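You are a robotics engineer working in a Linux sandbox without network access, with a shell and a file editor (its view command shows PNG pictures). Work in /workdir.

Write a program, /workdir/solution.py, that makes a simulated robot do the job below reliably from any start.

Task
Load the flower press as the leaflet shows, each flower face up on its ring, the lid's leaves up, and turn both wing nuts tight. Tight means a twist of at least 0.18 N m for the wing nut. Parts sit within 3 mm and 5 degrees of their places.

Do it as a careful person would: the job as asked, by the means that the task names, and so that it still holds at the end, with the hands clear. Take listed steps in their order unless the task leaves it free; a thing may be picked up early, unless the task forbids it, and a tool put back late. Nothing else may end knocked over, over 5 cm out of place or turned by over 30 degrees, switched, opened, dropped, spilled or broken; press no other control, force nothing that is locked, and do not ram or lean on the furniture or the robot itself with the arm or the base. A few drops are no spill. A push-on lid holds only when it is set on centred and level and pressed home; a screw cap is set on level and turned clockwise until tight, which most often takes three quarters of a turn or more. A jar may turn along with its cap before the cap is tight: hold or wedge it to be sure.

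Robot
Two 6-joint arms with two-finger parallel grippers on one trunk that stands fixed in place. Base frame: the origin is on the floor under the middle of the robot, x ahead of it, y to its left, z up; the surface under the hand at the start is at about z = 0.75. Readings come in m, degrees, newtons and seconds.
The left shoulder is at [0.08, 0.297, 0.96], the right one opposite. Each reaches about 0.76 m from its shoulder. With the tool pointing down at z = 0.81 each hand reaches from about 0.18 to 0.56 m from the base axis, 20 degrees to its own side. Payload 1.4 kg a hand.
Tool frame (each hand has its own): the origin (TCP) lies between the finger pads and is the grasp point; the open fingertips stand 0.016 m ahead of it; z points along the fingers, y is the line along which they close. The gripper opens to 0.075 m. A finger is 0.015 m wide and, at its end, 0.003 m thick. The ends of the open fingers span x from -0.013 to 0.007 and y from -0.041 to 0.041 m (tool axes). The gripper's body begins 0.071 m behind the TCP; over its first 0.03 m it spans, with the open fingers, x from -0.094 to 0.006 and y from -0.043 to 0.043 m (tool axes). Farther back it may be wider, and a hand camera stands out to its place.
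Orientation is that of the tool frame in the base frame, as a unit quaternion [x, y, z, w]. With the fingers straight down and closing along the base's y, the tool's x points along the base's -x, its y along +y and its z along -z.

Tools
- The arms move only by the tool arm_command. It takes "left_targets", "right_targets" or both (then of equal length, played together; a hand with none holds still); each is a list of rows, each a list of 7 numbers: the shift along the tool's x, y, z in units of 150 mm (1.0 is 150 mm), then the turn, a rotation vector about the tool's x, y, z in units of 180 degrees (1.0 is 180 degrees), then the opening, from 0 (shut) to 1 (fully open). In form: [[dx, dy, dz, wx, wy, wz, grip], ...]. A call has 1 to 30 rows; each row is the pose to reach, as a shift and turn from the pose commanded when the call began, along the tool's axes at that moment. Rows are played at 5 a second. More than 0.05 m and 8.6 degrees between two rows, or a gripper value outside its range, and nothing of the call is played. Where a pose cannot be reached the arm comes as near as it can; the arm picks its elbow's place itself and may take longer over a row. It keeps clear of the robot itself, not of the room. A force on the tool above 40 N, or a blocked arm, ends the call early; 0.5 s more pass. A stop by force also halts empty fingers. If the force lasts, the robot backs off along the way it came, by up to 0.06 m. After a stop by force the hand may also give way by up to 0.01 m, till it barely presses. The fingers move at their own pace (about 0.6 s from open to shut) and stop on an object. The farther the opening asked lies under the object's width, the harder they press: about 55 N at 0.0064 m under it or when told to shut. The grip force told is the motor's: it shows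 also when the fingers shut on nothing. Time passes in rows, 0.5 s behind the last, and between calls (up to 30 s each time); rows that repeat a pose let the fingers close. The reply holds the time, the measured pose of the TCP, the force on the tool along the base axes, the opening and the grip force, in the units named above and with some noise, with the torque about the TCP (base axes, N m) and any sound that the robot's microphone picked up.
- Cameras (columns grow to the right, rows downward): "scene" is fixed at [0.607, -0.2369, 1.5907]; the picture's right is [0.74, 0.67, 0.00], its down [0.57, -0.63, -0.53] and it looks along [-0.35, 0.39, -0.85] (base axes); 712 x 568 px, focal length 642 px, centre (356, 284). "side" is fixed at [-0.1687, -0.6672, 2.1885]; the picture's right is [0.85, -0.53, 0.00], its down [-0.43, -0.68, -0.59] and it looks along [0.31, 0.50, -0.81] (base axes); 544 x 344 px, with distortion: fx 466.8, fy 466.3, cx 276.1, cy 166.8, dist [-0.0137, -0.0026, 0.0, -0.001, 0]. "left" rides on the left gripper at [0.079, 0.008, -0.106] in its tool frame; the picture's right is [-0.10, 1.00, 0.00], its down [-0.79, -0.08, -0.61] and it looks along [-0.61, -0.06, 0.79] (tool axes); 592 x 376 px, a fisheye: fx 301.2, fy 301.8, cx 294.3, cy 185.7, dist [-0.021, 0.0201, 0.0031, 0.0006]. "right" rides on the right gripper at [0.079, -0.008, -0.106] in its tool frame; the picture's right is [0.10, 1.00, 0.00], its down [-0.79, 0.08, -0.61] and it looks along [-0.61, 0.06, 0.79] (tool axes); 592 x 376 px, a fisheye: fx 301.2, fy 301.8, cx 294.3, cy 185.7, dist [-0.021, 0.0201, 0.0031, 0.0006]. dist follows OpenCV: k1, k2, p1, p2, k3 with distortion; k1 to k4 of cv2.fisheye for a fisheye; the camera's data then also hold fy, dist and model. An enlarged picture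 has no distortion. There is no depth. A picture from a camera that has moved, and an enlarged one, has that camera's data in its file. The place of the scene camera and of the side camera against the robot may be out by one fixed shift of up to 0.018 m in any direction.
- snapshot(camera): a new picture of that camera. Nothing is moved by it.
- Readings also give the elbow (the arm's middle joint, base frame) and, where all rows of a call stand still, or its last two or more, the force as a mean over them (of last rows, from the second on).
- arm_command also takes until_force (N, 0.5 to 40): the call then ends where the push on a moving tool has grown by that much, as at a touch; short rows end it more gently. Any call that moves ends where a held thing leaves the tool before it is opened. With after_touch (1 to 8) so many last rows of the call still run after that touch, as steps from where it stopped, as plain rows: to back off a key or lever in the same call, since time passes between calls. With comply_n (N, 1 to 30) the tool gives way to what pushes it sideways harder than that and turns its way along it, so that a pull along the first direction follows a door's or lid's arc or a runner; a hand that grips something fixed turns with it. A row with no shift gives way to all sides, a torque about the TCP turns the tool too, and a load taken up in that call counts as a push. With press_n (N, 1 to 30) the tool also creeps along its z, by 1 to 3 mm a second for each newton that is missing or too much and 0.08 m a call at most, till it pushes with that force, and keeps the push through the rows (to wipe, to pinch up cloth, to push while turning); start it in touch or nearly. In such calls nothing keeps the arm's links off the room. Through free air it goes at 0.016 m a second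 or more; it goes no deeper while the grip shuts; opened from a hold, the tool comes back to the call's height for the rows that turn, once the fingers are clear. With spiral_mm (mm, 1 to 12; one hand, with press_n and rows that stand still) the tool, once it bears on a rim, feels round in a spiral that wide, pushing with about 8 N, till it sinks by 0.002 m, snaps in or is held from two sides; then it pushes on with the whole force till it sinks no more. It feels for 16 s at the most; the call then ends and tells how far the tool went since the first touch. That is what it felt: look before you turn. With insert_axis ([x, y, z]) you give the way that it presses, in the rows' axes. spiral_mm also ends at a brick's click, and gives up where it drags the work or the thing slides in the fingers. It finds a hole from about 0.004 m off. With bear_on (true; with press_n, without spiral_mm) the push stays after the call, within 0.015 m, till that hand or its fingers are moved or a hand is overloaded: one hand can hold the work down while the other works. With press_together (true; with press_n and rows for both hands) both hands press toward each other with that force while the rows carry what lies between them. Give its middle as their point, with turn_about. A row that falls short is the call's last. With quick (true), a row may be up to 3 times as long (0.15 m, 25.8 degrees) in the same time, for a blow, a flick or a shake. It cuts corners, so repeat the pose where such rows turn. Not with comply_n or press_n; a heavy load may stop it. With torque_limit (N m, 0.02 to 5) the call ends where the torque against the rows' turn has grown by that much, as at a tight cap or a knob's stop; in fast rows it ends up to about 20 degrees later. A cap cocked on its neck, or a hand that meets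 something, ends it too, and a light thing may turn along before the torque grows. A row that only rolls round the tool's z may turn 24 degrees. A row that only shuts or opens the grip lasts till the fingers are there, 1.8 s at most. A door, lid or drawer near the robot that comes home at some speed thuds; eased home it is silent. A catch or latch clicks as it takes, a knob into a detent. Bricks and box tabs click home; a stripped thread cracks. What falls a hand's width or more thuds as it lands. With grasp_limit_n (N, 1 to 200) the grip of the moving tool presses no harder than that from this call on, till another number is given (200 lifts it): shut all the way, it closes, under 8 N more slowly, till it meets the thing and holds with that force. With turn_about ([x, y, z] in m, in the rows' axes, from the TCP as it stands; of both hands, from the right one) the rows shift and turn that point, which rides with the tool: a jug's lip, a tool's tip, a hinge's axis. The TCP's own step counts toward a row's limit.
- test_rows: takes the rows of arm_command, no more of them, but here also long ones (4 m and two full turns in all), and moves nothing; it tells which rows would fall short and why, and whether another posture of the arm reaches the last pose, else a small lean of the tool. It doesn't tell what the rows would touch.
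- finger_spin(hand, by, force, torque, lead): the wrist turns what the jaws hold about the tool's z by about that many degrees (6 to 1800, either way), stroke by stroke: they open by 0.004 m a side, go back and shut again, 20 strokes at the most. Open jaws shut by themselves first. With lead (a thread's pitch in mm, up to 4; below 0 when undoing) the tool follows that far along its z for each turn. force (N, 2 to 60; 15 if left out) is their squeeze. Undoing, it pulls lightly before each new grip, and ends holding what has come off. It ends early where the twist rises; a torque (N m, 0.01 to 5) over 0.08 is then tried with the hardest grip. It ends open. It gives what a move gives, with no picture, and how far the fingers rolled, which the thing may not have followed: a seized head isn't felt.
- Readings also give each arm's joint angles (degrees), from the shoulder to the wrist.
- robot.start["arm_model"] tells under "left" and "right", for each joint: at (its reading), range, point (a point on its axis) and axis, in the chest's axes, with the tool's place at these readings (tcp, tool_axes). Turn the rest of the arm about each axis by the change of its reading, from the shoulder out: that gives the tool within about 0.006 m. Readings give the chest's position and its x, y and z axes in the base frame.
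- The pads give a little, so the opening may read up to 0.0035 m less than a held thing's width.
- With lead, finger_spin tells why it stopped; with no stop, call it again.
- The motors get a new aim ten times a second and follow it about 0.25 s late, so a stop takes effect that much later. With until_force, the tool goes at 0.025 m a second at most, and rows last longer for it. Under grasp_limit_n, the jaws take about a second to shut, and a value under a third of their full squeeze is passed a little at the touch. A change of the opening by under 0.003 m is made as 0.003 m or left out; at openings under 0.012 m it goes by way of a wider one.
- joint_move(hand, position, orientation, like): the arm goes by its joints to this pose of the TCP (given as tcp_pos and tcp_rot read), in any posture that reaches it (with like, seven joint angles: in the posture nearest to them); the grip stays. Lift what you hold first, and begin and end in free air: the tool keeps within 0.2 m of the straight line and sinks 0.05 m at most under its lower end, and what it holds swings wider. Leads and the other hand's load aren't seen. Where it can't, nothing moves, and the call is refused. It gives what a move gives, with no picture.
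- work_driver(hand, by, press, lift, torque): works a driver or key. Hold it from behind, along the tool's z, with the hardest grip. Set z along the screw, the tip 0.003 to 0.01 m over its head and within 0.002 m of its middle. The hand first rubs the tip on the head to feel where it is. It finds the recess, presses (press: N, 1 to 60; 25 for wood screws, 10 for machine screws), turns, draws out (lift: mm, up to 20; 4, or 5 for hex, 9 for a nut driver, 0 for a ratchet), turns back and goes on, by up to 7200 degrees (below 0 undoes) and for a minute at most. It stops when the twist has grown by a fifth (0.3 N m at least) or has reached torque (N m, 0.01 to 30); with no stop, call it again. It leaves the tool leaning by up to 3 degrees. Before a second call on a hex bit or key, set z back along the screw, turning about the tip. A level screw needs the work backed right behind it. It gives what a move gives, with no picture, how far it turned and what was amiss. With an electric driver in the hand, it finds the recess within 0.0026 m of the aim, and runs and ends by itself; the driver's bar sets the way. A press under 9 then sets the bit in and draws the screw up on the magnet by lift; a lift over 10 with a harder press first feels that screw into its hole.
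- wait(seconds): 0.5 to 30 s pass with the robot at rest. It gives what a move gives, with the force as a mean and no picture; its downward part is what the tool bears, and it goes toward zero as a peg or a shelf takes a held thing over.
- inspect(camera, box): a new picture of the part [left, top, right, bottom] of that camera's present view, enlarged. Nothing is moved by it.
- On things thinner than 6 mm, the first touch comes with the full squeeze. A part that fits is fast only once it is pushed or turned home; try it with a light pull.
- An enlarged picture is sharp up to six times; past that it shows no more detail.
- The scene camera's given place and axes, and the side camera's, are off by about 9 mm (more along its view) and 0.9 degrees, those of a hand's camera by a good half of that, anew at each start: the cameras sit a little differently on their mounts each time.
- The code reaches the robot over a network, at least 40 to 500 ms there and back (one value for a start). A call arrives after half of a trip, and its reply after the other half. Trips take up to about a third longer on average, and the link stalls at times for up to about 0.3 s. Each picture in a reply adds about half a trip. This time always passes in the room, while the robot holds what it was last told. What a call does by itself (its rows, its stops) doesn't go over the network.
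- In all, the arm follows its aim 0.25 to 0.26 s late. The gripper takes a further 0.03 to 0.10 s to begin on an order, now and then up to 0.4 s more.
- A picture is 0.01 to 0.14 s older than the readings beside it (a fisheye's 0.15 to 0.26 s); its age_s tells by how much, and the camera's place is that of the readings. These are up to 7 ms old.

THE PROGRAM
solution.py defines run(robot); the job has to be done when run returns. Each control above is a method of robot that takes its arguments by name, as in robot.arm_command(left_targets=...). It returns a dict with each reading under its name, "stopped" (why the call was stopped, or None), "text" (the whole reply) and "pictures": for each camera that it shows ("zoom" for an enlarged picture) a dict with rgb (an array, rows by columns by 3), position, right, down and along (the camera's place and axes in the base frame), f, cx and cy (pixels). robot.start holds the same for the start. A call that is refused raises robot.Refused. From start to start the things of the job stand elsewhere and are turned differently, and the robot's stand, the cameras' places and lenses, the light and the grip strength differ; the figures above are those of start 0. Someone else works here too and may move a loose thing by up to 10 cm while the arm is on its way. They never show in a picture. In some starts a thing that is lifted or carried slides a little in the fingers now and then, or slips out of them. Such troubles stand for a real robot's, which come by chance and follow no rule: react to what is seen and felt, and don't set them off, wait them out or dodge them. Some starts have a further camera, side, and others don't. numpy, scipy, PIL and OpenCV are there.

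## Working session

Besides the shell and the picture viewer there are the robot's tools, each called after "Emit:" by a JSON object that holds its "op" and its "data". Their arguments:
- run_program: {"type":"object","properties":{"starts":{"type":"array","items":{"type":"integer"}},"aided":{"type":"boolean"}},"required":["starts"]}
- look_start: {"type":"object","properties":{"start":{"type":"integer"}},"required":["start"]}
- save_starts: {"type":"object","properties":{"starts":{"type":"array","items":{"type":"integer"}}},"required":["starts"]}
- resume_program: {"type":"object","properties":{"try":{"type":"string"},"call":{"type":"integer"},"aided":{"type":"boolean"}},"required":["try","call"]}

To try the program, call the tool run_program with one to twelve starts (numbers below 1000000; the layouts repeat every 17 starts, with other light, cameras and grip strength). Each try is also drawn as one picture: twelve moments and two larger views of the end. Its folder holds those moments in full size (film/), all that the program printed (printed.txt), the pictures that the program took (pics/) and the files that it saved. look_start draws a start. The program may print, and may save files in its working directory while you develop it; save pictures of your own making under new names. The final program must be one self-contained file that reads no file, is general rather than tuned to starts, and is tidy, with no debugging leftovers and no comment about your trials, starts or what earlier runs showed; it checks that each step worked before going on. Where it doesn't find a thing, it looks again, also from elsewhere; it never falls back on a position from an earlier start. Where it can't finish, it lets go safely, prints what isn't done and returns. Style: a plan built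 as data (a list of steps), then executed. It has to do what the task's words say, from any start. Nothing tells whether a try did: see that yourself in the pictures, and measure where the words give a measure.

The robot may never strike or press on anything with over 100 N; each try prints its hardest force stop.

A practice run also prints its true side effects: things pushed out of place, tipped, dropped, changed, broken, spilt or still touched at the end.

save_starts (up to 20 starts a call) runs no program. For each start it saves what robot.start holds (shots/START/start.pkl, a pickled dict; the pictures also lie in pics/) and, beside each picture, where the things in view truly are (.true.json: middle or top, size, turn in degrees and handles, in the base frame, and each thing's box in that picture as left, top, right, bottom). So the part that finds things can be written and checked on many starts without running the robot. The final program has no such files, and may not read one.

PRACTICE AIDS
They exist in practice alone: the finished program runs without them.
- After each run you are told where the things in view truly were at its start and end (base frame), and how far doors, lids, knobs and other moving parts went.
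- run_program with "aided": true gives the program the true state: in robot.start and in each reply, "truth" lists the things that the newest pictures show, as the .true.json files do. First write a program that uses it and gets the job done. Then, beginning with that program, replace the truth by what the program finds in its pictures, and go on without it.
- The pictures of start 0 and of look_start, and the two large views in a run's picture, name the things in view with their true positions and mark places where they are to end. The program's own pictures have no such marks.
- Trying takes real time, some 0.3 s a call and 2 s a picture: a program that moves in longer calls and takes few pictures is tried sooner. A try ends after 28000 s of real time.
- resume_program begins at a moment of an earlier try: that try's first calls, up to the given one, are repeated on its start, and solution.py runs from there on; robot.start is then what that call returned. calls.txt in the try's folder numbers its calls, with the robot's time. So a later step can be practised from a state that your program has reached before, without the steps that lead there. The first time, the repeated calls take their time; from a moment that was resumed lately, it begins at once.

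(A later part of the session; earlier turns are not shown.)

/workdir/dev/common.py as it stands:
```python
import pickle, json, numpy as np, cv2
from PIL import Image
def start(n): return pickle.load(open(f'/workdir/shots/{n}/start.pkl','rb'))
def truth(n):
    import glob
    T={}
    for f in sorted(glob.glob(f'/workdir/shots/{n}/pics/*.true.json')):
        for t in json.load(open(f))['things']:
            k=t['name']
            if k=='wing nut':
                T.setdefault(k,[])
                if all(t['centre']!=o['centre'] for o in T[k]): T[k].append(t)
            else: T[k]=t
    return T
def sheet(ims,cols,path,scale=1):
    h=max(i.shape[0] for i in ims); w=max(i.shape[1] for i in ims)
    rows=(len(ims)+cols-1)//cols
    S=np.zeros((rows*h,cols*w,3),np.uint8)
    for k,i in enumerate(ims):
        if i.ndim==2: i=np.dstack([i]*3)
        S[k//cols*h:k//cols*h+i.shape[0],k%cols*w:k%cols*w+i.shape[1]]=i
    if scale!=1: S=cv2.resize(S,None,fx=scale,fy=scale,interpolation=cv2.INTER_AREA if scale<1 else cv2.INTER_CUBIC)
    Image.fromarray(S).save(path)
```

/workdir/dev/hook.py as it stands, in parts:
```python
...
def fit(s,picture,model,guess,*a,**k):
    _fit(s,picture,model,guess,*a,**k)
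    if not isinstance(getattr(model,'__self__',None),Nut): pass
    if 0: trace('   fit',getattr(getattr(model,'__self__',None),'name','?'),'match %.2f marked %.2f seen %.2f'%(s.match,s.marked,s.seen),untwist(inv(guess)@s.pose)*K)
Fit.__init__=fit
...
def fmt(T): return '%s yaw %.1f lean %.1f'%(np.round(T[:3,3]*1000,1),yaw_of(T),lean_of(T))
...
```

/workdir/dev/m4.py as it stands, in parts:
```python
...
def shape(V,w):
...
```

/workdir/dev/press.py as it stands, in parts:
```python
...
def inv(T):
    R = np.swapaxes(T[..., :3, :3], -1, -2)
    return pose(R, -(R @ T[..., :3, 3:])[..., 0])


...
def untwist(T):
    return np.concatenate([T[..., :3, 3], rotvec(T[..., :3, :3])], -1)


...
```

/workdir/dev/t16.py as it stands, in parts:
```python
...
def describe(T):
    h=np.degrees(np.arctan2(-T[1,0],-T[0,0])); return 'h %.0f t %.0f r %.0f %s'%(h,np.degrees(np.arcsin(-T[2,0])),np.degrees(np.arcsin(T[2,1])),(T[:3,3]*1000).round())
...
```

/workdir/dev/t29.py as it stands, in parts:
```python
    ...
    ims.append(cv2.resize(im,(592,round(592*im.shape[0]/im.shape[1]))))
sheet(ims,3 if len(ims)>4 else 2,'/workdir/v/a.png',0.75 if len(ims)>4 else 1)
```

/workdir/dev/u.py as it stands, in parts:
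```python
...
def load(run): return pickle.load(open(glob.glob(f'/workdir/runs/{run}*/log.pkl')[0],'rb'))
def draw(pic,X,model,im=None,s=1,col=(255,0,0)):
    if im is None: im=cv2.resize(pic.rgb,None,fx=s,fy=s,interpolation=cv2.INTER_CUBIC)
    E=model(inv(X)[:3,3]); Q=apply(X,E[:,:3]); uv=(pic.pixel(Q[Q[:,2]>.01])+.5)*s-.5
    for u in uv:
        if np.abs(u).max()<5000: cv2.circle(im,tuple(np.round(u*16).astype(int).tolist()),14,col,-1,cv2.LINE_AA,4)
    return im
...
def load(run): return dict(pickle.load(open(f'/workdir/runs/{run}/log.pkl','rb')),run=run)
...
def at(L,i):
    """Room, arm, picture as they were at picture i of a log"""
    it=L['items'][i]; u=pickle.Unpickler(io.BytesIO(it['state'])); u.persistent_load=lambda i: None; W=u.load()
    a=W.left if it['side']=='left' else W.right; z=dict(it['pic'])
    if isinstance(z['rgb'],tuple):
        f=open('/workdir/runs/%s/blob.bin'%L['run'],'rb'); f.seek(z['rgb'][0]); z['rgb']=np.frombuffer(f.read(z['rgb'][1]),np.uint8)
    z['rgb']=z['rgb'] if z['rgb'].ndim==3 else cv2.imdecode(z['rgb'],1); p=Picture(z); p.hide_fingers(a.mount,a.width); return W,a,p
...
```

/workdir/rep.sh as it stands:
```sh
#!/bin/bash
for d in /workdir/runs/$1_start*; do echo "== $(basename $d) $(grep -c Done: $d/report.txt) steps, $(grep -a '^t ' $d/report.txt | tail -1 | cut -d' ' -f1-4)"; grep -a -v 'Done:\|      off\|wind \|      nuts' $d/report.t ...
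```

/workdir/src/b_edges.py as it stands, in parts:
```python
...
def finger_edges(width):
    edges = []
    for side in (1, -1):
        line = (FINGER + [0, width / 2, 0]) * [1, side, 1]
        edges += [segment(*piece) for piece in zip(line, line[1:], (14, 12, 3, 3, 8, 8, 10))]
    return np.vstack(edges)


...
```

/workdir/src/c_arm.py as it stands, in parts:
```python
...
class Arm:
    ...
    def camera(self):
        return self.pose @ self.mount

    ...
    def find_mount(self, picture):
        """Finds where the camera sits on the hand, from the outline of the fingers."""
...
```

Emit:
{"op": "run_program", "data": {"starts": [89,90,91,92,93,94,95,96,97,98,99,100], "aided": true}}

```text
start 89: the program ran to its end; ended at 938 s after 503 calls; force stops 0; side effects: none; picture: runs/040_start89/film.png
truly, at the start (base frame, m): press base middle [0.401, -0.023, 0.784], turned 37.0 degrees; white blotting pad middle [0.373, 0.29, 0.777], turned -89.0 degrees; green blotting pad middle [0.468, 0.292, 0.777], turned -89.0 degrees; press lid middle [0.562, 0.293, 0.781], turned -89.0 degrees; pink cosmos middle [0.566, -0.212, 0.781], turned -89.0 degrees; yellow daisy middle [0.416, -0.214, 0.781], turned -89.0 degrees; purple aster middle [0.491, -0.213, 0.781], turned -89.0 degrees; wing nut middle [0.333, -0.172, 0.764], turned -73.0 degrees; wing nut middle [0.542, -0.128, 0.764], turned -152.0 degrees; drying stand middle [0.491, -0.213, 0.769], turned -89.0 degrees; blue project board middle [0.466, 0.057, 0.754], turned -89.0 degrees; slatted rest middle [0.467, 0.292, 0.767], turned -89.0 degrees
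truly, at the end (base frame, m): press base middle [0.346, -0.004, 0.784], turned -90.0 degrees; white blotting pad middle [0.346, -0.004, 0.777], turned -90.0 degrees; green blotting pad middle [0.346, -0.003, 0.786], turned -90.0 degrees; press lid middle [0.346, -0.004, 0.795], turned -91.0 degrees; pink cosmos middle [0.346, 0.04, 0.782], turned -89.0 degrees; yellow daisy middle [0.347, -0.004, 0.782], turned -94.0 degrees; purple aster middle [0.347, -0.048, 0.782], turned -90.0 degrees; wing nut middle [0.345, -0.083, 0.81], turned -155.0 degrees; wing nut middle [0.346, 0.075, 0.811], turned 162.0 degrees; slatted rest middle [0.467, 0.292, 0.767], turned -89.0 degrees; drying stand middle [0.491, -0.213, 0.769], turned -89.0 degrees; statice sprig middle [0.591, 0.499, 0.793], turned 180.0 degrees; small cotton boll middle [0.587, 0.509, 0.788], turned 180.0 degrees; seed head middle [0.606, 0.496, 0.794], turned 180.0 degrees; bunny tail middle [0.604, 0.523, 0.799], turned 180.0 degrees; cotton boll middle [0.598, 0.537, 0.791], turned 180.0 degrees
steps 16 cpu 102

start 90: the program ran to its end; ended at 1235 s after 545 calls; force stops 0; side effects: none; picture: runs/040_start90/film.png
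truly, at the start (base frame, m): press base middle [0.547, 0.033, 0.784], turned -22.0 degrees; white blotting pad middle [0.359, 0.366, 0.777], turned -88.0 degrees; green blotting pad middle [0.454, 0.369, 0.777], turned -88.0 degrees; press lid middle [0.549, 0.372, 0.781], turned -88.0 degrees; pink cosmos middle [0.559, -0.133, 0.781], turned -88.0 degrees; yellow daisy middle [0.409, -0.137, 0.781], turned -88.0 degrees; purple aster middle [0.484, -0.135, 0.781], turned -88.0 degrees; wing nut middle [0.479, 0.231, 0.764], turned 78.0 degrees; wing nut middle [0.332, 0.161, 0.764], turned 60.0 degrees; drying stand middle [0.484, -0.135, 0.769], turned -88.0 degrees; blue project board middle [0.456, 0.134, 0.754], turned -88.0 degrees; slatted rest middle [0.454, 0.369, 0.767], turned -88.0 degrees
truly, at the end (base frame, m): press base middle [0.34, 0.01, 0.784], turned -90.0 degrees; white blotting pad middle [0.34, 0.01, 0.777], turned -90.0 degrees; green blotting pad middle [0.34, 0.01, 0.786], turned -90.0 degrees; press lid middle [0.341, 0.009, 0.795], turned -90.0 degrees; pink cosmos middle [0.34, 0.055, 0.782], turned -89.0 degrees; yellow daisy middle [0.339, 0.012, 0.782], turned -94.0 degrees; purple aster middle [0.34, -0.033, 0.782], turned -91.0 degrees; wing nut middle [0.34, 0.089, 0.811], turned 35.0 degrees; wing nut middle [0.34, -0.069, 0.81], turned -63.0 degrees; slatted rest middle [0.454, 0.369, 0.767], turned -88.0 degrees; blue project board middle [0.456, 0.134, 0.754], turned -88.0 degrees; statice sprig middle [0.591, 0.549, 0.793], turned 180.0 degrees; small cotton boll middle [0.587, 0.559, 0.788], turned 180.0 degrees; drying stand middle [0.483, -0.135, 0.769], turned -88.0 degrees; seed head middle [0.606, 0.546, 0.794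], turned 180.0 degrees; flat-back gem middle [0.589, 0.533, 0.752], turned 180.0 degrees
steps 16 cpu 138

start 91: the program ran to its end; ended at 1157 s after 532 calls; force stops 0; side effects: none; picture: runs/040_start91/film.png
truly, at the start (base frame, m): press base middle [0.417, -0.038, 0.784], turned 87.0 degrees; white blotting pad middle [0.277, 0.18, 0.777], turned -90.0 degrees; green blotting pad middle [0.372, 0.18, 0.777], turned -90.0 degrees; press lid middle [0.467, 0.181, 0.781], turned -90.0 degrees; pink cosmos middle [0.465, -0.324, 0.781], turned -90.0 degrees; yellow daisy middle [0.315, -0.325, 0.781], turned -90.0 degrees; purple aster middle [0.39, -0.324, 0.781], turned -90.0 degrees; wing nut middle [0.268, -0.124, 0.764], turned -51.0 degrees; wing nut middle [0.515, -0.121, 0.764], turned 127.0 degrees; drying stand middle [0.39, -0.324, 0.769], turned -90.0 degrees; blue project board middle [0.369, -0.055, 0.754], turned -90.0 degrees; slatted rest middle [0.372, 0.18, 0.767], turned -90.0 degrees; flower press leaflet middle [0.659, -0.108, 0.883], turned -90.0 degrees
truly, at the end (base frame, m): press base middle [0.398, -0.034, 0.784], turned 89.0 degrees; white blotting pad middle [0.398, -0.034, 0.777], turned -91.0 degrees; green blotting pad middle [0.399, -0.035, 0.786], turned -91.0 degrees; press lid middle [0.399, -0.033, 0.795], turned -91.0 degrees; pink cosmos middle [0.397, -0.078, 0.782], turned -92.0 degrees; yellow daisy middle [0.398, -0.034, 0.782], turned -90.0 degrees; purple aster middle [0.4, 0.009, 0.782], turned -91.0 degrees; wing nut middle [0.397, -0.113, 0.81], turned 93.0 degrees; wing nut middle [0.4, 0.045, 0.81], turned -17.0 degrees; drying stand middle [0.39, -0.324, 0.769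], turned -90.0 degrees; statice sprig middle [0.491, 0.399, 0.793], turned 180.0 degrees; small cotton boll middle [0.487, 0.409, 0.788], turned 180.0 degrees; bunny tail middle [0.504, 0.423, 0.799], turned 180.0 degrees; seed head middle [0.506, 0.396, 0.794], turned 180.0 degrees; cotton boll middle [0.498, 0.437, 0.791], turned 180.0 degrees; straw flower middle [0.52, 0.404, 0.799], turned 180.0 degrees
steps 16 cpu 134

start 92: the program ran to its end; ended at 1097 s after 526 calls; force stops 0; side effects: none; picture: runs/040_start92/film.png
truly, at the start (base frame, m): press base middle [0.51, 0.006, 0.784], turned 166.0 degrees; white blotting pad middle [0.375, 0.275, 0.777], turned -90.0 degrees; green blotting pad middle [0.47, 0.275, 0.777], turned -90.0 degrees; press lid middle [0.565, 0.275, 0.781], turned -90.0 degrees; pink cosmos middle [0.56, -0.23, 0.781], turned -90.0 degrees; yellow daisy middle [0.41, -0.23, 0.781], turned -90.0 degrees; purple aster middle [0.485, -0.23, 0.781], turned -90.0 degrees; wing nut middle [0.635, 0.135, 0.762], turned 125.0 degrees; wing nut middle [0.408, 0.149, 0.764], turned -145.0 degrees; blue project board middle [0.465, 0.04, 0.754], turned -90.0 degrees; slatted rest middle [0.47, 0.275, 0.767], turned -90.0 degrees; drying stand middle [0.485, -0.23, 0.769], turned -90.0 degrees
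truly, at the end (base frame, m): press base middle [0.346, -0.001, 0.784], turned 88.0 degrees; white blotting pad middle [0.346, -0.001, 0.777], turned -92.0 degrees; green blotting pad middle [0.346, 0.0, 0.786], turned -92.0 degrees; press lid middle [0.346, -0.001, 0.795], turned -92.0 degrees; pink cosmos middle [0.345, -0.044, 0.782], turned -92.0 degrees; yellow daisy middle [0.347, -0.001, 0.782], turned -94.0 degrees; purple aster middle [0.347, 0.043, 0.782], turned -94.0 degrees; wing nut middle [0.343, -0.08, 0.81], turned -50.0 degrees; wing nut middle [0.349, 0.078, 0.81], turned -16.0 degrees; slatted rest middle [0.47, 0.275, 0.767], turned -90.0 degrees; drying stand middle [0.485, -0.23, 0.769], turned -90.0 degrees; statice sprig middle [0.591, 0.499, 0.793], turned 180.0 degrees; small cotton boll middle [0.587, 0.509, 0.788], turned 180.0 degrees; seed head middle [0.606, 0.496, 0.794], turned 180.0 degrees; bunny tail middle [0.604, 0.523, 0.799], turned 180.0 degrees; cotton boll middle [0.598, 0.537, 0.791], turned 180.0 degrees
steps 16 cpu 103

start 93: the program ran to its end; ended at 1014 s after 495 calls; force stops 0; side effects: none; picture: runs/040_start93/film.png
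truly, at the start (base frame, m): press base middle [0.501, 0.034, 0.784], turned 73.0 degrees; white blotting pad middle [0.387, 0.344, 0.777], turned -92.0 degrees; green blotting pad middle [0.482, 0.341, 0.777], turned -92.0 degrees; press lid middle [0.576, 0.339, 0.781], turned -92.0 degrees; pink cosmos middle [0.558, -0.166, 0.781], turned -92.0 degrees; yellow daisy middle [0.408, -0.162, 0.781], turned -92.0 degrees; purple aster middle [0.483, -0.164, 0.781], turned -92.0 degrees; wing nut middle [0.336, -0.101, 0.764], turned 93.0 degrees; wing nut middle [0.288, 0.051, 0.758], turned -119.0 degrees; blue project board middle [0.47, 0.107, 0.754], turned -92.0 degrees; slatted rest middle [0.482, 0.341, 0.767], turned -92.0 degrees; drying stand middle [0.483, -0.164, 0.769], turned -92.0 degrees
truly, at the end (base frame, m): press base middle [0.399, 0.045, 0.784], turned -92.0 degrees; white blotting pad middle [0.4, 0.045, 0.777], turned -91.0 degrees; green blotting pad middle [0.399, 0.045, 0.786], turned -91.0 degrees; press lid middle [0.4, 0.046, 0.795], turned -91.0 degrees; pink cosmos middle [0.401, 0.089, 0.782], turned -91.0 degrees; yellow daisy middle [0.4, 0.045, 0.782], turned -92.0 degrees; purple aster middle [0.399, 0.001, 0.782], turned -91.0 degrees; wing nut middle [0.397, -0.034, 0.81], turned 178.0 degrees; wing nut middle [0.402, 0.124, 0.811], turned -8.0 degrees; slatted rest middle [0.482, 0.341, 0.767], turned -92.0 degrees; drying stand middle [0.483, -0.164, 0.769], turned -92.0 degrees; statice sprig middle [0.591, 0.549, 0.793], turned 180.0 degrees; small cotton boll middle [0.587, 0.559, 0.788], turned 180.0 degrees; seed head middle [0.606, 0.546, 0.794], turned 180.0 degrees; blue project board middle [0.47, 0.107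, 0.754], turned -92.0 degrees; bunny tail middle [0.604, 0.573, 0.799], turned 180.0 degrees
steps 16 cpu 100

start 94: the program ran to its end; ended at 1142 s after 516 calls; force stops 0; side effects: none; picture: runs/040_start94/film.png
truly, at the start (base frame, m): press base middle [0.479, 0.096, 0.784], turned -112.0 degrees; white blotting pad middle [0.278, 0.341, 0.777], turned -90.0 degrees; green blotting pad middle [0.373, 0.341, 0.777], turned -90.0 degrees; press lid middle [0.468, 0.34, 0.781], turned -90.0 degrees; pink cosmos middle [0.463, -0.165, 0.781], turned -90.0 degrees; yellow daisy middle [0.313, -0.164, 0.781], turned -90.0 degrees; purple aster middle [0.388, -0.164, 0.781], turned -90.0 degrees; wing nut middle [0.536, -0.067, 0.762], turned 159.0 degrees; wing nut middle [0.282, 0.202, 0.764], turned 154.0 degrees; blue project board middle [0.368, 0.106, 0.754], turned -90.0 degrees; slatted rest middle [0.373, 0.341, 0.767], turned -90.0 degrees; drying stand middle [0.388, -0.164, 0.769], turned -90.0 degrees; flower press leaflet middle [0.665, 0.05, 0.883], turned -90.0 degrees; statice sprig middle [0.491, 0.549, 0.793], turned 180.0 degrees; seed head middle [0.506, 0.546, 0.794], turned 180.0 degrees; small cotton boll middle [0.487, 0.559, 0.788], turned 180.0 degrees
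truly, at the end (base frame, m): press base middle [0.338, 0.004, 0.784], turned 87.0 degrees; white blotting pad middle [0.338, 0.004, 0.777], turned -93.0 degrees; green blotting pad middle [0.338, 0.005, 0.786], turned -93.0 degrees; press lid middle [0.338, 0.005, 0.795], turned -93.0 degrees; pink cosmos middle [0.337, -0.039, 0.782], turned -93.0 degrees; yellow daisy middle [0.338, 0.004, 0.782], turned -93.0 degrees; purple aster middle [0.341, 0.048, 0.782], turned -94.0 degrees; wing nut middle [0.334, -0.075, 0.811], turned 131.0 degrees; wing nut middle [0.342, 0.083, 0.81], turned -166.0 degrees; slatted rest middle [0.373, 0.341, 0.767], turned -90.0 degrees; statice sprig middle [0.491, 0.549, 0.793], turned 180.0 degrees; small cotton boll middle [0.487, 0.559, 0.788], turned 180.0 degrees; seed head middle [0.506, 0.546, 0.794], turned 180.0 degrees; drying stand middle [0.388, -0.164, 0.769], turned -90.0 degrees; bunny tail middle [0.504, 0.573, 0.799], turned -180.0 degrees; straw flower middle [0.52, 0.554, 0.799], turned -180.0 degrees
steps 16 cpu 94

start 95: the program ran to its end; ended at 1020 s after 495 calls; force stops 0; side effects: none; picture: runs/040_start95/film.png
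truly, at the start (base frame, m): press base middle [0.374, 0.049, 0.784], turned 106.0 degrees; white blotting pad middle [0.37, 0.299, 0.777], turned -89.0 degrees; green blotting pad middle [0.465, 0.301, 0.777], turned -89.0 degrees; press lid middle [0.56, 0.303, 0.781], turned -89.0 degrees; pink cosmos middle [0.566, -0.202, 0.781], turned -89.0 degrees; yellow daisy middle [0.416, -0.205, 0.781], turned -89.0 degrees; purple aster middle [0.491, -0.204, 0.781], turned -89.0 degrees; wing nut middle [0.567, -0.276, 0.764], turned -20.0 degrees; wing nut middle [0.341, -0.142, 0.764], turned -132.0 degrees; drying stand middle [0.491, -0.204, 0.769], turned -89.0 degrees; blue project board middle [0.465, 0.066, 0.754], turned -89.0 degrees; slatted rest middle [0.465, 0.301, 0.767], turned -89.0 degrees
truly, at the end (base frame, m): press base middle [0.367, 0.024, 0.784], turned 89.0 degrees; white blotting pad middle [0.367, 0.024, 0.777], turned -91.0 degrees; green blotting pad middle [0.367, 0.024, 0.786], turned -91.0 degrees; press lid middle [0.367, 0.024, 0.795], turned -91.0 degrees; pink cosmos middle [0.366, -0.02, 0.782], turned -91.0 degrees; yellow daisy middle [0.368, 0.024, 0.782], turned -92.0 degrees; purple aster middle [0.368, 0.067, 0.782], turned -92.0 degrees; wing nut middle [0.366, -0.055, 0.81], turned -60.0 degrees; wing nut middle [0.368, 0.103, 0.81], turned -8.0 degrees; slatted rest middle [0.465, 0.301, 0.767], turned -89.0 degrees; drying stand middle [0.491, -0.204, 0.769], turned -89.0 degrees; statice sprig middle [0.591, 0.549, 0.793], turned 180.0 degrees; small cotton boll middle [0.587, 0.559, 0.788], turned 180.0 degrees; seed head middle [0.606, 0.546, 0.794], turned 180.0 degrees; bunny tail middle [0.604, 0.573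, 0.799], turned 180.0 degrees; straw flower middle [0.62, 0.554, 0.799], turned 180.0 degrees
steps 16 cpu 106

start 96: the program ran to its end; ended at 1648 s after 716 calls; force stops 0; side effects: none; picture: runs/040_start96/film.png
truly, at the start (base frame, m): press base middle [0.365, 0.085, 0.784], turned -8.0 degrees; white blotting pad middle [0.323, 0.249, 0.777], turned -88.0 degrees; green blotting pad middle [0.418, 0.252, 0.777], turned -88.0 degrees; press lid middle [0.513, 0.255, 0.781], turned -88.0 degrees; pink cosmos middle [0.523, -0.25, 0.781], turned -88.0 degrees; yellow daisy middle [0.373, -0.255, 0.781], turned -88.0 degrees; purple aster middle [0.448, -0.253, 0.781], turned -88.0 degrees; wing nut middle [0.597, 0.043, 0.759], turned 94.0 degrees; wing nut middle [0.524, -0.182, 0.764], turned 152.0 degrees; drying stand middle [0.448, -0.253, 0.769], turned -88.0 degrees; statice sprig middle [0.541, 0.499, 0.793], turned 180.0 degrees; slatted rest middle [0.418, 0.252, 0.767], turned -88.0 degrees; small cotton boll middle [0.537, 0.509, 0.788], turned 180.0 degrees; blue project board middle [0.42, 0.017, 0.754], turned -88.0 degrees; seed head middle [0.556, 0.496, 0.794], turned 180.0 degrees; bunny tail middle [0.554, 0.523, 0.799], turned 180.0 degrees
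truly, at the end (base frame, m): press base middle [0.339, 0.004, 0.784], turned -90.0 degrees; white blotting pad middle [0.34, 0.004, 0.777], turned -90.0 degrees; green blotting pad middle [0.34, 0.004, 0.786], turned -90.0 degrees; press lid middle [0.339, 0.005, 0.795], turned -90.0 degrees; pink cosmos middle [0.339, 0.049, 0.782], turned -90.0 degrees; yellow daisy middle [0.339, 0.004, 0.782], turned -91.0 degrees; purple aster middle [0.341, -0.039, 0.782], turned -90.0 degrees; wing nut middle [0.34, 0.083, 0.811], turned -18.0 degrees; wing nut middle [0.339, -0.075, 0.81], turned -133.0 degrees; slatted rest middle [0.418, 0.252, 0.767], turned -88.0 degrees; drying stand middle [0.448, -0.253, 0.769], turned -88.0 degrees; statice sprig middle [0.541, 0.499, 0.793], turned 180.0 degrees; small cotton boll middle [0.537, 0.509, 0.788], turned 180.0 degrees; seed head middle [0.556, 0.496, 0.794], turned 180.0 degrees; bunny tail middle [0.554, 0.523, 0.799], turned 180.0 degrees; straw flower middle [0.57, 0.504, 0.799], turned 180.0 degrees
steps 16 cpu 366

start 97: the program ran to its end; ended at 988 s after 484 calls; force stops 0; side effects: none; picture: runs/040_start97/film.png
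truly, at the start (base frame, m): press base middle [0.393, 0.052, 0.784], turned -2.0 degrees; white blotting pad middle [0.301, 0.309, 0.777], turned -86.0 degrees; green blotting pad middle [0.396, 0.317, 0.777], turned -86.0 degrees; press lid middle [0.49, 0.324, 0.781], turned -86.0 degrees; pink cosmos middle [0.524, -0.18, 0.781], turned -86.0 degrees; yellow daisy middle [0.374, -0.192, 0.781], turned -86.0 degrees; purple aster middle [0.449, -0.186, 0.781], turned -86.0 degrees; wing nut middle [0.234, 0.014, 0.76], turned -42.0 degrees; wing nut middle [0.595, 0.005, 0.757], turned -7.0 degrees; blue project board middle [0.408, 0.082, 0.754], turned -86.0 degrees; drying stand middle [0.449, -0.186, 0.769], turned -86.0 degrees; slatted rest middle [0.396, 0.317, 0.767], turned -86.0 degrees; flower press leaflet middle [0.715, 0.0, 0.883], turned -90.0 degrees
truly, at the end (base frame, m): press base middle [0.352, -0.004, 0.784], turned -88.0 degrees; white blotting pad middle [0.352, -0.005, 0.777], turned -88.0 degrees; green blotting pad middle [0.353, -0.004, 0.786], turned -88.0 degrees; press lid middle [0.352, -0.004, 0.795], turned -88.0 degrees; pink cosmos middle [0.351, 0.039, 0.782], turned -88.0 degrees; yellow daisy middle [0.352, -0.005, 0.782], turned -88.0 degrees; purple aster middle [0.354, -0.048, 0.782], turned -88.0 degrees; wing nut middle [0.35, 0.075, 0.811], turned -52.0 degrees; wing nut middle [0.354, -0.083, 0.81], turned 23.0 degrees; slatted rest middle [0.396, 0.317, 0.767], turned -86.0 degrees; statice sprig middle [0.541, 0.499, 0.793], turned 180.0 degrees; small cotton boll middle [0.537, 0.509, 0.788], turned 180.0 degrees; drying stand middle [0.449, -0.186, 0.769], turned -86.0 degrees; seed head middle [0.556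, 0.496, 0.794], turned 180.0 degrees; bunny tail middle [0.554, 0.523, 0.799], turned 180.0 degrees; straw flower middle [0.57, 0.504, 0.799], turned 180.0 degrees
steps 16 cpu 121

start 98: the program ran to its end; ended at 1062 s after 484 calls; force stops 0; side effects: none; picture: runs/040_start98/film.png
truly, at the start (base frame, m): press base middle [0.469, -0.033, 0.784], turned 89.0 degrees; white blotting pad middle [0.324, 0.219, 0.777], turned -90.0 degrees; green blotting pad middle [0.419, 0.219, 0.777], turned -90.0 degrees; press lid middle [0.514, 0.219, 0.781], turned -90.0 degrees; pink cosmos middle [0.509, -0.286, 0.781], turned -90.0 degrees; yellow daisy middle [0.359, -0.286, 0.781], turned -90.0 degrees; purple aster middle [0.434, -0.286, 0.781], turned -90.0 degrees; wing nut middle [0.209, 0.07, 0.754], turned 60.0 degrees; wing nut middle [0.323, -0.033, 0.764], turned 86.0 degrees; drying stand middle [0.434, -0.286, 0.769], turned -90.0 degrees; blue project board middle [0.414, -0.016, 0.754], turned -90.0 degrees; slatted rest middle [0.419, 0.219, 0.767], turned -90.0 degrees
truly, at the end (base frame, m): press base middle [0.434, 0.006, 0.784], turned 90.0 degrees; white blotting pad middle [0.433, 0.006, 0.777], turned -90.0 degrees; green blotting pad middle [0.434, 0.006, 0.786], turned -90.0 degrees; press lid middle [0.434, 0.006, 0.795], turned -90.0 degrees; pink cosmos middle [0.434, -0.038, 0.782], turned -90.0 degrees; yellow daisy middle [0.434, 0.005, 0.782], turned -91.0 degrees; purple aster middle [0.433, 0.05, 0.782], turned -93.0 degrees; wing nut middle [0.434, 0.085, 0.811], turned -45.0 degrees; wing nut middle [0.434, -0.073, 0.81], turned -72.0 degrees; drying stand middle [0.434, -0.286, 0.769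], turned -90.0 degrees; slatted rest middle [0.419, 0.219, 0.767], turned -90.0 degrees; statice sprig middle [0.541, 0.449, 0.793], turned 180.0 degrees; small cotton boll middle [0.537, 0.459, 0.788], turned 180.0 degrees; seed head middle [0.556, 0.446, 0.794], turned 180.0 degrees; bunny tail middle [0.554, 0.473, 0.799], turned 180.0 degrees; cotton boll middle [0.548, 0.487, 0.791], turned 180.0 degrees
steps 16 cpu 106

start 99: the program ran to its end; ended at 312 s after 163 calls; force stops 0; side effects: press base is still touched; picture: runs/040_start99/film.png
truly, at the start (base frame, m): press base middle [0.395, 0.028, 0.784], turned -17.0 degrees; white blotting pad middle [0.376, 0.24, 0.777], turned -88.0 degrees; green blotting pad middle [0.471, 0.243, 0.777], turned -88.0 degrees; press lid middle [0.566, 0.246, 0.781], turned -88.0 degrees; pink cosmos middle [0.575, -0.259, 0.781], turned -88.0 degrees; yellow daisy middle [0.425, -0.264, 0.781], turned -88.0 degrees; purple aster middle [0.5, -0.261, 0.781], turned -88.0 degrees; wing nut middle [0.423, -0.12, 0.764], turned -170.0 degrees; wing nut middle [0.614, 0.036, 0.764], turned 148.0 degrees; slatted rest middle [0.471, 0.243, 0.767], turned -88.0 degrees; small cotton boll middle [0.587, 0.459, 0.788], turned 180.0 degrees; statice sprig middle [0.591, 0.449, 0.793], turned 180.0 degrees; bunny tail middle [0.604, 0.473, 0.799], turned 180.0 degrees; cotton boll middle [0.598, 0.487, 0.791], turned 180.0 degrees; seed head middle [0.606, 0.446, 0.794], turned 180.0 degrees; straw flower middle [0.62, 0.454, 0.799], turned 180.0 degrees
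truly, at the end (base frame, m): press base middle [0.398, 0.029, 0.784], turned -17.0 degrees; white blotting pad middle [0.376, 0.24, 0.777], turned -88.0 degrees; green blotting pad middle [0.471, 0.243, 0.777], turned -88.0 degrees; press lid middle [0.566, 0.246, 0.781], turned -88.0 degrees; pink cosmos middle [0.575, -0.259, 0.781], turned -88.0 degrees; yellow daisy middle [0.425, -0.263, 0.781], turned -88.0 degrees; purple aster middle [0.5, -0.261, 0.781], turned -88.0 degrees; wing nut middle [0.424, -0.119, 0.764], turned -170.0 degrees; wing nut middle [0.614, 0.036, 0.764], turned 148.0 degrees; blue project board middle [0.473, 0.008, 0.754], turned -88.0 degrees; slatted rest middle [0.471, 0.243, 0.767], turned -88.0 degrees; drying stand middle [0.5, -0.261, 0.769], turned -88.0 degrees; flower press leaflet middle [0.765, -0.05, 0.883], turned -90.0 degrees
steps 1 cpu 58

start 100: the program ran to its end; ended at 1571 s after 700 calls; force stops 0; side effects: none; picture: runs/040_start100/film.png
truly, at the start (base frame, m): press base middle [0.547, 0.121, 0.784], turned -50.0 degrees; white blotting pad middle [0.342, 0.338, 0.777], turned -86.0 degrees; green blotting pad middle [0.437, 0.345, 0.777], turned -86.0 degrees; press lid middle [0.532, 0.352, 0.781], turned -86.0 degrees; pink cosmos middle [0.565, -0.152, 0.781], turned -86.0 degrees; yellow daisy middle [0.415, -0.163, 0.781], turned -86.0 degrees; purple aster middle [0.49, -0.157, 0.781], turned -86.0 degrees; wing nut middle [0.593, -0.239, 0.759], turned 13.0 degrees; wing nut middle [0.438, 0.079, 0.764], turned 32.0 degrees; blue project board middle [0.45, 0.11, 0.754], turned -86.0 degrees; slatted rest middle [0.437, 0.345, 0.767], turned -86.0 degrees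; drying stand middle [0.49, -0.157, 0.769], turned -86.0 degrees
truly, at the end (base frame, m): press base middle [0.333, -0.001, 0.784], turned -91.0 degrees; white blotting pad middle [0.333, -0.001, 0.777], turned -91.0 degrees; green blotting pad middle [0.333, -0.001, 0.786], turned -91.0 degrees; press lid middle [0.334, -0.001, 0.795], turned -91.0 degrees; pink cosmos middle [0.335, 0.042, 0.782], turned -92.0 degrees; yellow daisy middle [0.333, -0.001, 0.782], turned -92.0 degrees; purple aster middle [0.333, -0.045, 0.782], turned -91.0 degrees; wing nut middle [0.332, -0.08, 0.81], turned -4.0 degrees; wing nut middle [0.335, 0.078, 0.811], turned 157.0 degrees; slatted rest middle [0.437, 0.345, 0.767], turned -86.0 degrees; drying stand middle [0.49, -0.157, 0.769], turned -86.0 degrees; statice sprig middle [0.591, 0.549, 0.793], turned 180.0 degrees; blue project board middle [0.45, 0.11, 0.754], turned -86.0 degrees; small cotton boll middle [0.587, 0.559, 0.788], turned 180.0 degrees; seed head middle [0.606, 0.546, 0.794], turned 180.0 degrees; bunny tail middle [0.604, 0.573, 0.799], turned 180.0 degrees
steps 16 cpu 403
```

```bash
cd /workdir; ./rep.sh 040 170 | grep -v "ring .* seen\|TRUE"; grep -c SHORT runs/040*/trace.txt | tr '\n' ' '; sed -n '/MARK 1 /,$p' runs/040_start99/trace.txt | cut -c1-210 | head -70
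```

```text
== 040_start100 16 steps, t 1571 c 700
t 472 c 151 Trouble (find all the parts): the wing nut is nowhere to be seen. [14 min]
t 647 c 226 Trouble (find all the parts): the wing nut is nowhere to be seen. [19 min]
== 040_start89 16 steps, t 938 c 503
== 040_start90 16 steps, t 1235 c 545
t 435 c 208 Trouble (stand the right wing nut up): the fingers do not get down round the wing nut. [12 min]
t 521 c 238 Trouble (stand the right wing nut up): the wing nut has slipped out of the fingers. [14 min]
== 040_start91 16 steps, t 1157 c 532
t 356 c 180 Trouble (stand the left wing nut up): the wing nut does not sit well in the fingers. [10 min]
t 397 c 196 Trouble (stand the left wing nut up): the wing nut does not sit well in the fingers. [11 min]
== 040_start92 16 steps, t 1097 c 526
== 040_start93 16 steps, t 1014 c 495
t 344 c 190 Trouble (stand the left wing nut up): the fingers do not get down round the wing nut. [9 min]
== 040_start94 16 steps, t 1142 c 516
== 040_start95 16 steps, t 1020 c 495
== 040_start96 16 steps, t 1648 c 716
t 331 c 169 Trouble (stand the left wing nut up): the wing nut is not where it was. [9 min]
t 373 c 187 Trouble (stand the left wing nut up): the fingers have missed the wing nut. [10 min]
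t 734 c 308 Trouble (stand the left wing nut up): the wing nut is nowhere to be seen. [20 min]
t 758 c 317 Trouble (stand the left wing nut up): the wing nut is not where it was. [21 min]
t 821 c 340 Trouble (stand the left wing nut up): the wing nut is not where it was. [22 min]
t 901 c 372 Trouble (stand the left wing nut up): the wing nut does not sit well in the fingers. [25 min]
t 932 c 384 Trouble (stand the left wing nut up): the wing nut is not where it was. [26 min]
== 040_start97 16 steps, t 988 c 484
t 76 c 29 Trouble (set the press within reach of both hands): the base has slipped out of the fingers. [2 min]
t 340 c 179 Trouble (stand the left wing nut up): the wing nut has slipped out of the fingers. [10 min]
== 040_start98 16 steps, t 1062 c 484
== 040_start99 1 steps, t 312 c 163
t 87 c 34 Trouble (set the press within reach of both hands): the fingers do not get down round the base. [3 min]
t 113 c 51 Trouble (set the press within reach of both hands): the fingers do not get down round the base. [4 min]
t 122 c 57 Trouble (set the press within reach of both hands): the base is not where it was. [4 min]
t 151 c 75 Trouble (set the press within reach of both hands): the fingers do not get down round the base. [5 min]
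t 225 c 108 Trouble (set the press within reach of both hands): the fingers do not get down round the base. [7 min]
t 252 c 125 Trouble (set the press within reach of both hands): the fingers do not get down round the base. [8 min]
t 283 c 144 Trouble (set the press within reach of both hands): the fingers do not get down round the base. [8 min]
t 312 c 163 Trouble (set the press within reach of both hands): the fingers do not get down round the base. [9 min]
GAVE UP set the press within reach of both hands
runs/040_start100/trace.txt:0 runs/040_start89/trace.txt:0 runs/040_start90/trace.txt:0 runs/040_start91/trace.txt:0 runs/040_start92/trace.txt:0 runs/040_start93/trace.txt:0 runs/040_start94/trace.txt:0 runs/040_start95/trace.txt:0 runs/040_start96/trace.txt:0 runs/040_start97/trace.txt:0 runs/040_start98/trace.txt:0 runs/040_start99/trace.txt:0 MARK 1 call 20
pic 8 call 23 t 69.6 left confirm take
   fit base match 0.85 marked 0.45 seen 0.70 [-4.18  1.27  1.93 -0.1  -0.64 -0.07]
   surprise 21.7 
   settle (0.0015,) [[2.1, 1.5, 0.0], [0.6, 0.5, 0.6]] [-0.19 -0.23  0.02] F [-3.7  2.1  1.3]
   settle (0.002,) [[-0.1, -0.1, -7.2], [0.3, 0.1, -7.1], [-0.1, -0.5, -6.8], [1.1, 1.2, -6.8], [-0.0, -0.1, -7.2], [0.3, 0.0, -7.0], [0.1, -0.2, -7.0], [0.9, 0.3, -6.8], [-0.1, -0.5, -6.8]] [-0.17 -0.01 -0.1 ]
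t 87 c 34 Trouble (set the press within reach of both hands): the fingers do not get down round the base. [3 min]
pic 9 call 38 t 91.9 left scan locate
   fit board match 0.94 marked 1.00 seen 0.20 [ 3.18 -0.07  1.87  0.21 -0.57 -0.04]
   surprise 18.8 
   fit lid match 0.00 marked 0.00 seen 0.00 [ 0.  0.  0. -0.  0.  0.]
   fit green pad match 0.72 marked 1.00 seen 0.23 [ 3.46  2.97 -0.19  0.01  0.07 -0.03]
   fit white pad match 0.00 marked 0.00 seen 0.00 [ 0.  0.  0. -0.  0. -0.]
   fit base match 0.95 marked 0.97 seen 0.95 [ 2.28 -0.18  1.15  0.27 -0.27  1.06]
   surprise 1.1 
pic 10 call 40 t 96.2 left confirm take
   fit base match 0.77 marked 0.50 seen 0.65 [-3.26  4.34  1.09  0.02 -0.51  0.48]
   surprise 38.5 
   settle (0.0015,) [[-2.0, 2.2, 0.4], [-1.4, 0.1, -0.0]] [ 0.53  0.36 -0.04] F [ 2.3 -1.7 -0.9]
   settle (0.002,) [[-1.1, 0.5, -7.0], [-0.2, 1.5, -6.6], [-1.1, -0.0, -6.7], [-0.7, 0.4, -6.7], [-0.8, 0.3, -6.8], [-0.7, 0.6, -6.8], [-0.8, 0.5, -6.6], [-0.4, 0.9, -6.6], [-1.1, -0.0, -6.6]] [ 0.05  0.2  -0.0
t 113 c 51 Trouble (set the press within reach of both hands): the fingers do not get down round the base. [4 min]
pic 11 call 55 t 118.5 left scan locate
   fit board match 0.92 marked 1.00 seen 0.19 [ 2.16  3.2   1.51  0.34 -0.24  0.14]
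   surprise 10.9 
   fit lid match 0.00 marked 0.00 seen 0.00 [ 0.  0.  0. -0.  0. -0.]
   fit green pad match 1.00 marked 1.00 seen 0.21 [ 2.51 -1.57  0.6   0.01 -0.05  0.69]
   fit white pad match 0.00 marked 0.00 seen 0.00 [ 0.  0.  0. -0. -0.  0.]
   fit base match 0.94 marked 0.97 seen 0.93 [ 1.82  0.75  0.98  0.38 -0.29  1.16]
   surprise 1.1 
pic 12 call 57 t 122.5 left confirm take
   fit base match 0.75 marked 0.39 seen 0.62 [-2.88  3.28  0.61 -0.   -0.42  0.3 ]
   fit base match 0.74 marked 0.39 seen 0.63 [-2.87  3.28  0.61 -0.   -0.42  0.3 ]
t 122 c 57 Trouble (set the press within reach of both hands): the base is not where it was. [4 min]
pic 13 call 61 t 128.9 left scan locate
   fit board match 0.94 marked 1.00 seen 0.20 [-0.51  3.35  1.52  0.21 -0.01  0.05]
   surprise 3.8 
   fit lid match 0.00 marked 0.00 seen 0.00 [0. 0. 0. 0. 0. 0.]
   fit green pad match 0.38 marked 1.00 seen 0.07 [2.45 2.99 0.11 0.   0.04 0.  ]
   fit white pad match 0.00 marked 0.00 seen 0.00 [0. 0. 0. 0. 0. 0.]
   fit base match 0.99 marked 0.97 seen 1.00 [ 1.68 -0.61  0.08  0.15  0.35  0.93]
   surprise 0.4 
pic 14 call 63 t 133.4 left confirm take
   fit base match 0.76 marked 0.50 seen 0.64 [-2.85  1.96  0.47  0.05 -0.44  0.51]
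   surprise 18.2 
   settle (0.0015,) [[-2.5, 1.7, 0.8], [-1.2, 2.3, 0.1], [-1.9, 0.3, 0.7]] [ 0.43  0.61 -0.01] F [-2.4  0.7  2.8]
   settle (0.002,) [[-1.0, 2.7, -6.8], [-2.2, 0.8, -6.6], [-1.6, 1.7, -6.5], [-2.0, 0.9, -6.5], [-1.1, 1.8, -6.3], [-1.9, 0.7, -6.6], [-1.4, 1.1, -6.5], [-1.0, 1.3, -6.4], [-1.7, 0.6, -6.3]] [ 0.28  0.29 -0.12]
t 151 c 75 Trouble (set the press within reach of both hands): the fingers do not get down round the base. [5 min]
pic 15 call 80 t 160.1 left scan survey
   fit board match 1.00 marked 1.00 seen 0.34 [ 49.1  -47.67  -8.34  -0.59   2.7    3.03]
   surprise 4.4 
   fit lid match 0.65 marked 0.49 seen 0.76 [ 4.37 -7.79  0.06  0.97 -0.1  -4.84]
   surprise 0.8 
   fit green pad match 0.95 marked 1.00 seen 1.00 [-1.56 -0.43  0.32  0.31 -0.28  0.03]
   surprise 0.2 
   fit white pad match 1.00 marked 1.00 seen 0.90 [-1.51 -2.46  0.8  -0.08  0.33  0.07]
   surprise 0.2 
   fit base match 0.46 marked 0.39 seen 0.66 [-14.82  -0.79  -0.24  -0.13  -0.02  -4.78]
   fit base match 0.28 marked 0.37 seen 0.82 [ 4.49 -4.35 -1.21  0.   -0.32 -3.96]
pic 16 call 82 t 168.8 left scan survey
   fit board match 0.62 marked 1.00 seen 0.33 [ 6.02  8.97  2.24 -0.25 -1.38  0.13]
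   fit lid match 0.49 marked 0.42 seen 0.85 [-3.39  0.21 -0.35  0.58  0.09  0.22]
   fit lid match 0.97 marked 1.00 seen 0.95 [-2.65 -9.92  6.15  1.3  -0.21  0.33]
   surprise 4.6 
   fit green pad match 0.50 marked 1.00 seen 0.97 [-0.44  5.56  4.38  0.23 -0.44  0.43]
   fit green pad match 0.92 marked 1.00 seen 0.96 [-2.01 -0.98  4.54 -0.76 -0.07  0.4 ]
   surprise 7.8 
   fit white pad match 0.34 marked 0.11 seen 0.99 [-2.67  6.95  3.35 -0.34 -0.17  0.67]
   fit white pad match 1.00 marked 1.00 seen 1.00 [ 1.7  -0.15  3.27 -0.57  0.48  0.61]
   surprise 5.5 
   fit base match 0.43 marked 0.00 seen 0.51 [-0.09 -1.4   0.01 -0.01  0.   -3.32]
```

```bash
cd /workdir/dev && cat t29.py; cat > t48.py <<'E'
from u import *
import hook,sys,t16
ims=[]; cache={}
for s in sys.argv[2:]:
    run,i=s.split(':'); i=int(i); run=run.replace('_','_start')
    if run not in cache: cache={run:load(run)}
    L=cache[run]; W,a,p=at(L,i); th=getattr(W,sys.argv[1]); im=p.rgb.copy()
    if a.mount is a.told_mount: a.find_mount(p); print('mount',untwist(inv(a.told_mount)@a.mount)*hook.K, a.mount is a.told_mount)
    if th.known:
        f=W.fit(a,p,th); im=draw(p,inv(a.camera)@th.pose,th.edges,im,col=(0,255,0)); im=draw(p,f.pose,th.edges,im); print(s,L['items'][i]['tag'],'match %.2f marked %.2f'%(f.match,f.marked),fmt(a.camera@f.pose),t16.describe(a.pose),'mount',untwist(inv(a.told_mount)@a.mount)*hook.K)
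    im=draw(p,inv(a.mount),lambda e:finger_edges(a.width),im,col=(0,255,255))
    ims.append(cv2.resize(im,(700,round(700*im.shape[0]/im.shape[1]))))
sheet(ims,3 if len(ims)>4 else 2,'/workdir/v/a.png',0.7 if len(ims)>4 else .9)
E
python t48.py base 040_99:8 040_99:9 040_99:10 040_99:14; rm -f trace.txt blob.bin
```

```text
"""pictures with the believed base drawn in (red) and its fit (green)"""
from u import *
import hook,sys
ims=[]; cache={}
for s in sys.argv[1:]:
    run,i=s.split(':'); i=int(i); run=run.replace('_','_start')
    if run not in cache: cache={run:load(run)}
    L=cache[run]; W,a,p=at(L,i); it=L['items'][i]; im=p.rgb.copy()
    if W.base.known:
        if a.held: a.hide_load(p)
        im=draw(p,inv(a.camera)@W.base.pose,W.base.edges)
        f=W.fit(a,p,W.base); im=draw(p,f.pose,W.base.edges,im,col=(0,255,0)); print(s,it['tag'],'match %.2f marked %.2f seen %.2f'%(f.match,f.marked,f.seen),untwist(inv(inv(a.camera)@W.base.pose)@f.pose)*hook.K)
        im[p.hidden>0]=im[p.hidden>0]*.7
    ims.append(cv2.resize(im,(592,round(592*im.shape[0]/im.shape[1]))))
sheet(ims,3 if len(ims)>4 else 2,'/workdir/v/a.png',0.75 if len(ims)>4 else 1)
040_99:8 confirm match 0.85 marked 0.45 [389.7  24.3 777. ] yaw -16.8 lean 0.7 h -17 t 0 r -0 [380.  28. 808.] mount [-0.83  5.    4.58  0.08  0.05  0.19]
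040_99:10 confirm match 0.77 marked 0.50 [390.8  25.6 776.2] yaw -16.2 lean 0.5 h -17 t -0 r 0 [379.  25. 802.] mount [-0.83  5.    4.58  0.08  0.05  0.19]
040_99:14 confirm match 0.76 marked 0.50 [388.8  26.1 775.5] yaw -16.1 lean 0.4 h -17 t -0 r 0 [376.  28. 798.] mount [-0.83  5.    4.58  0.08  0.05  0.19]
```

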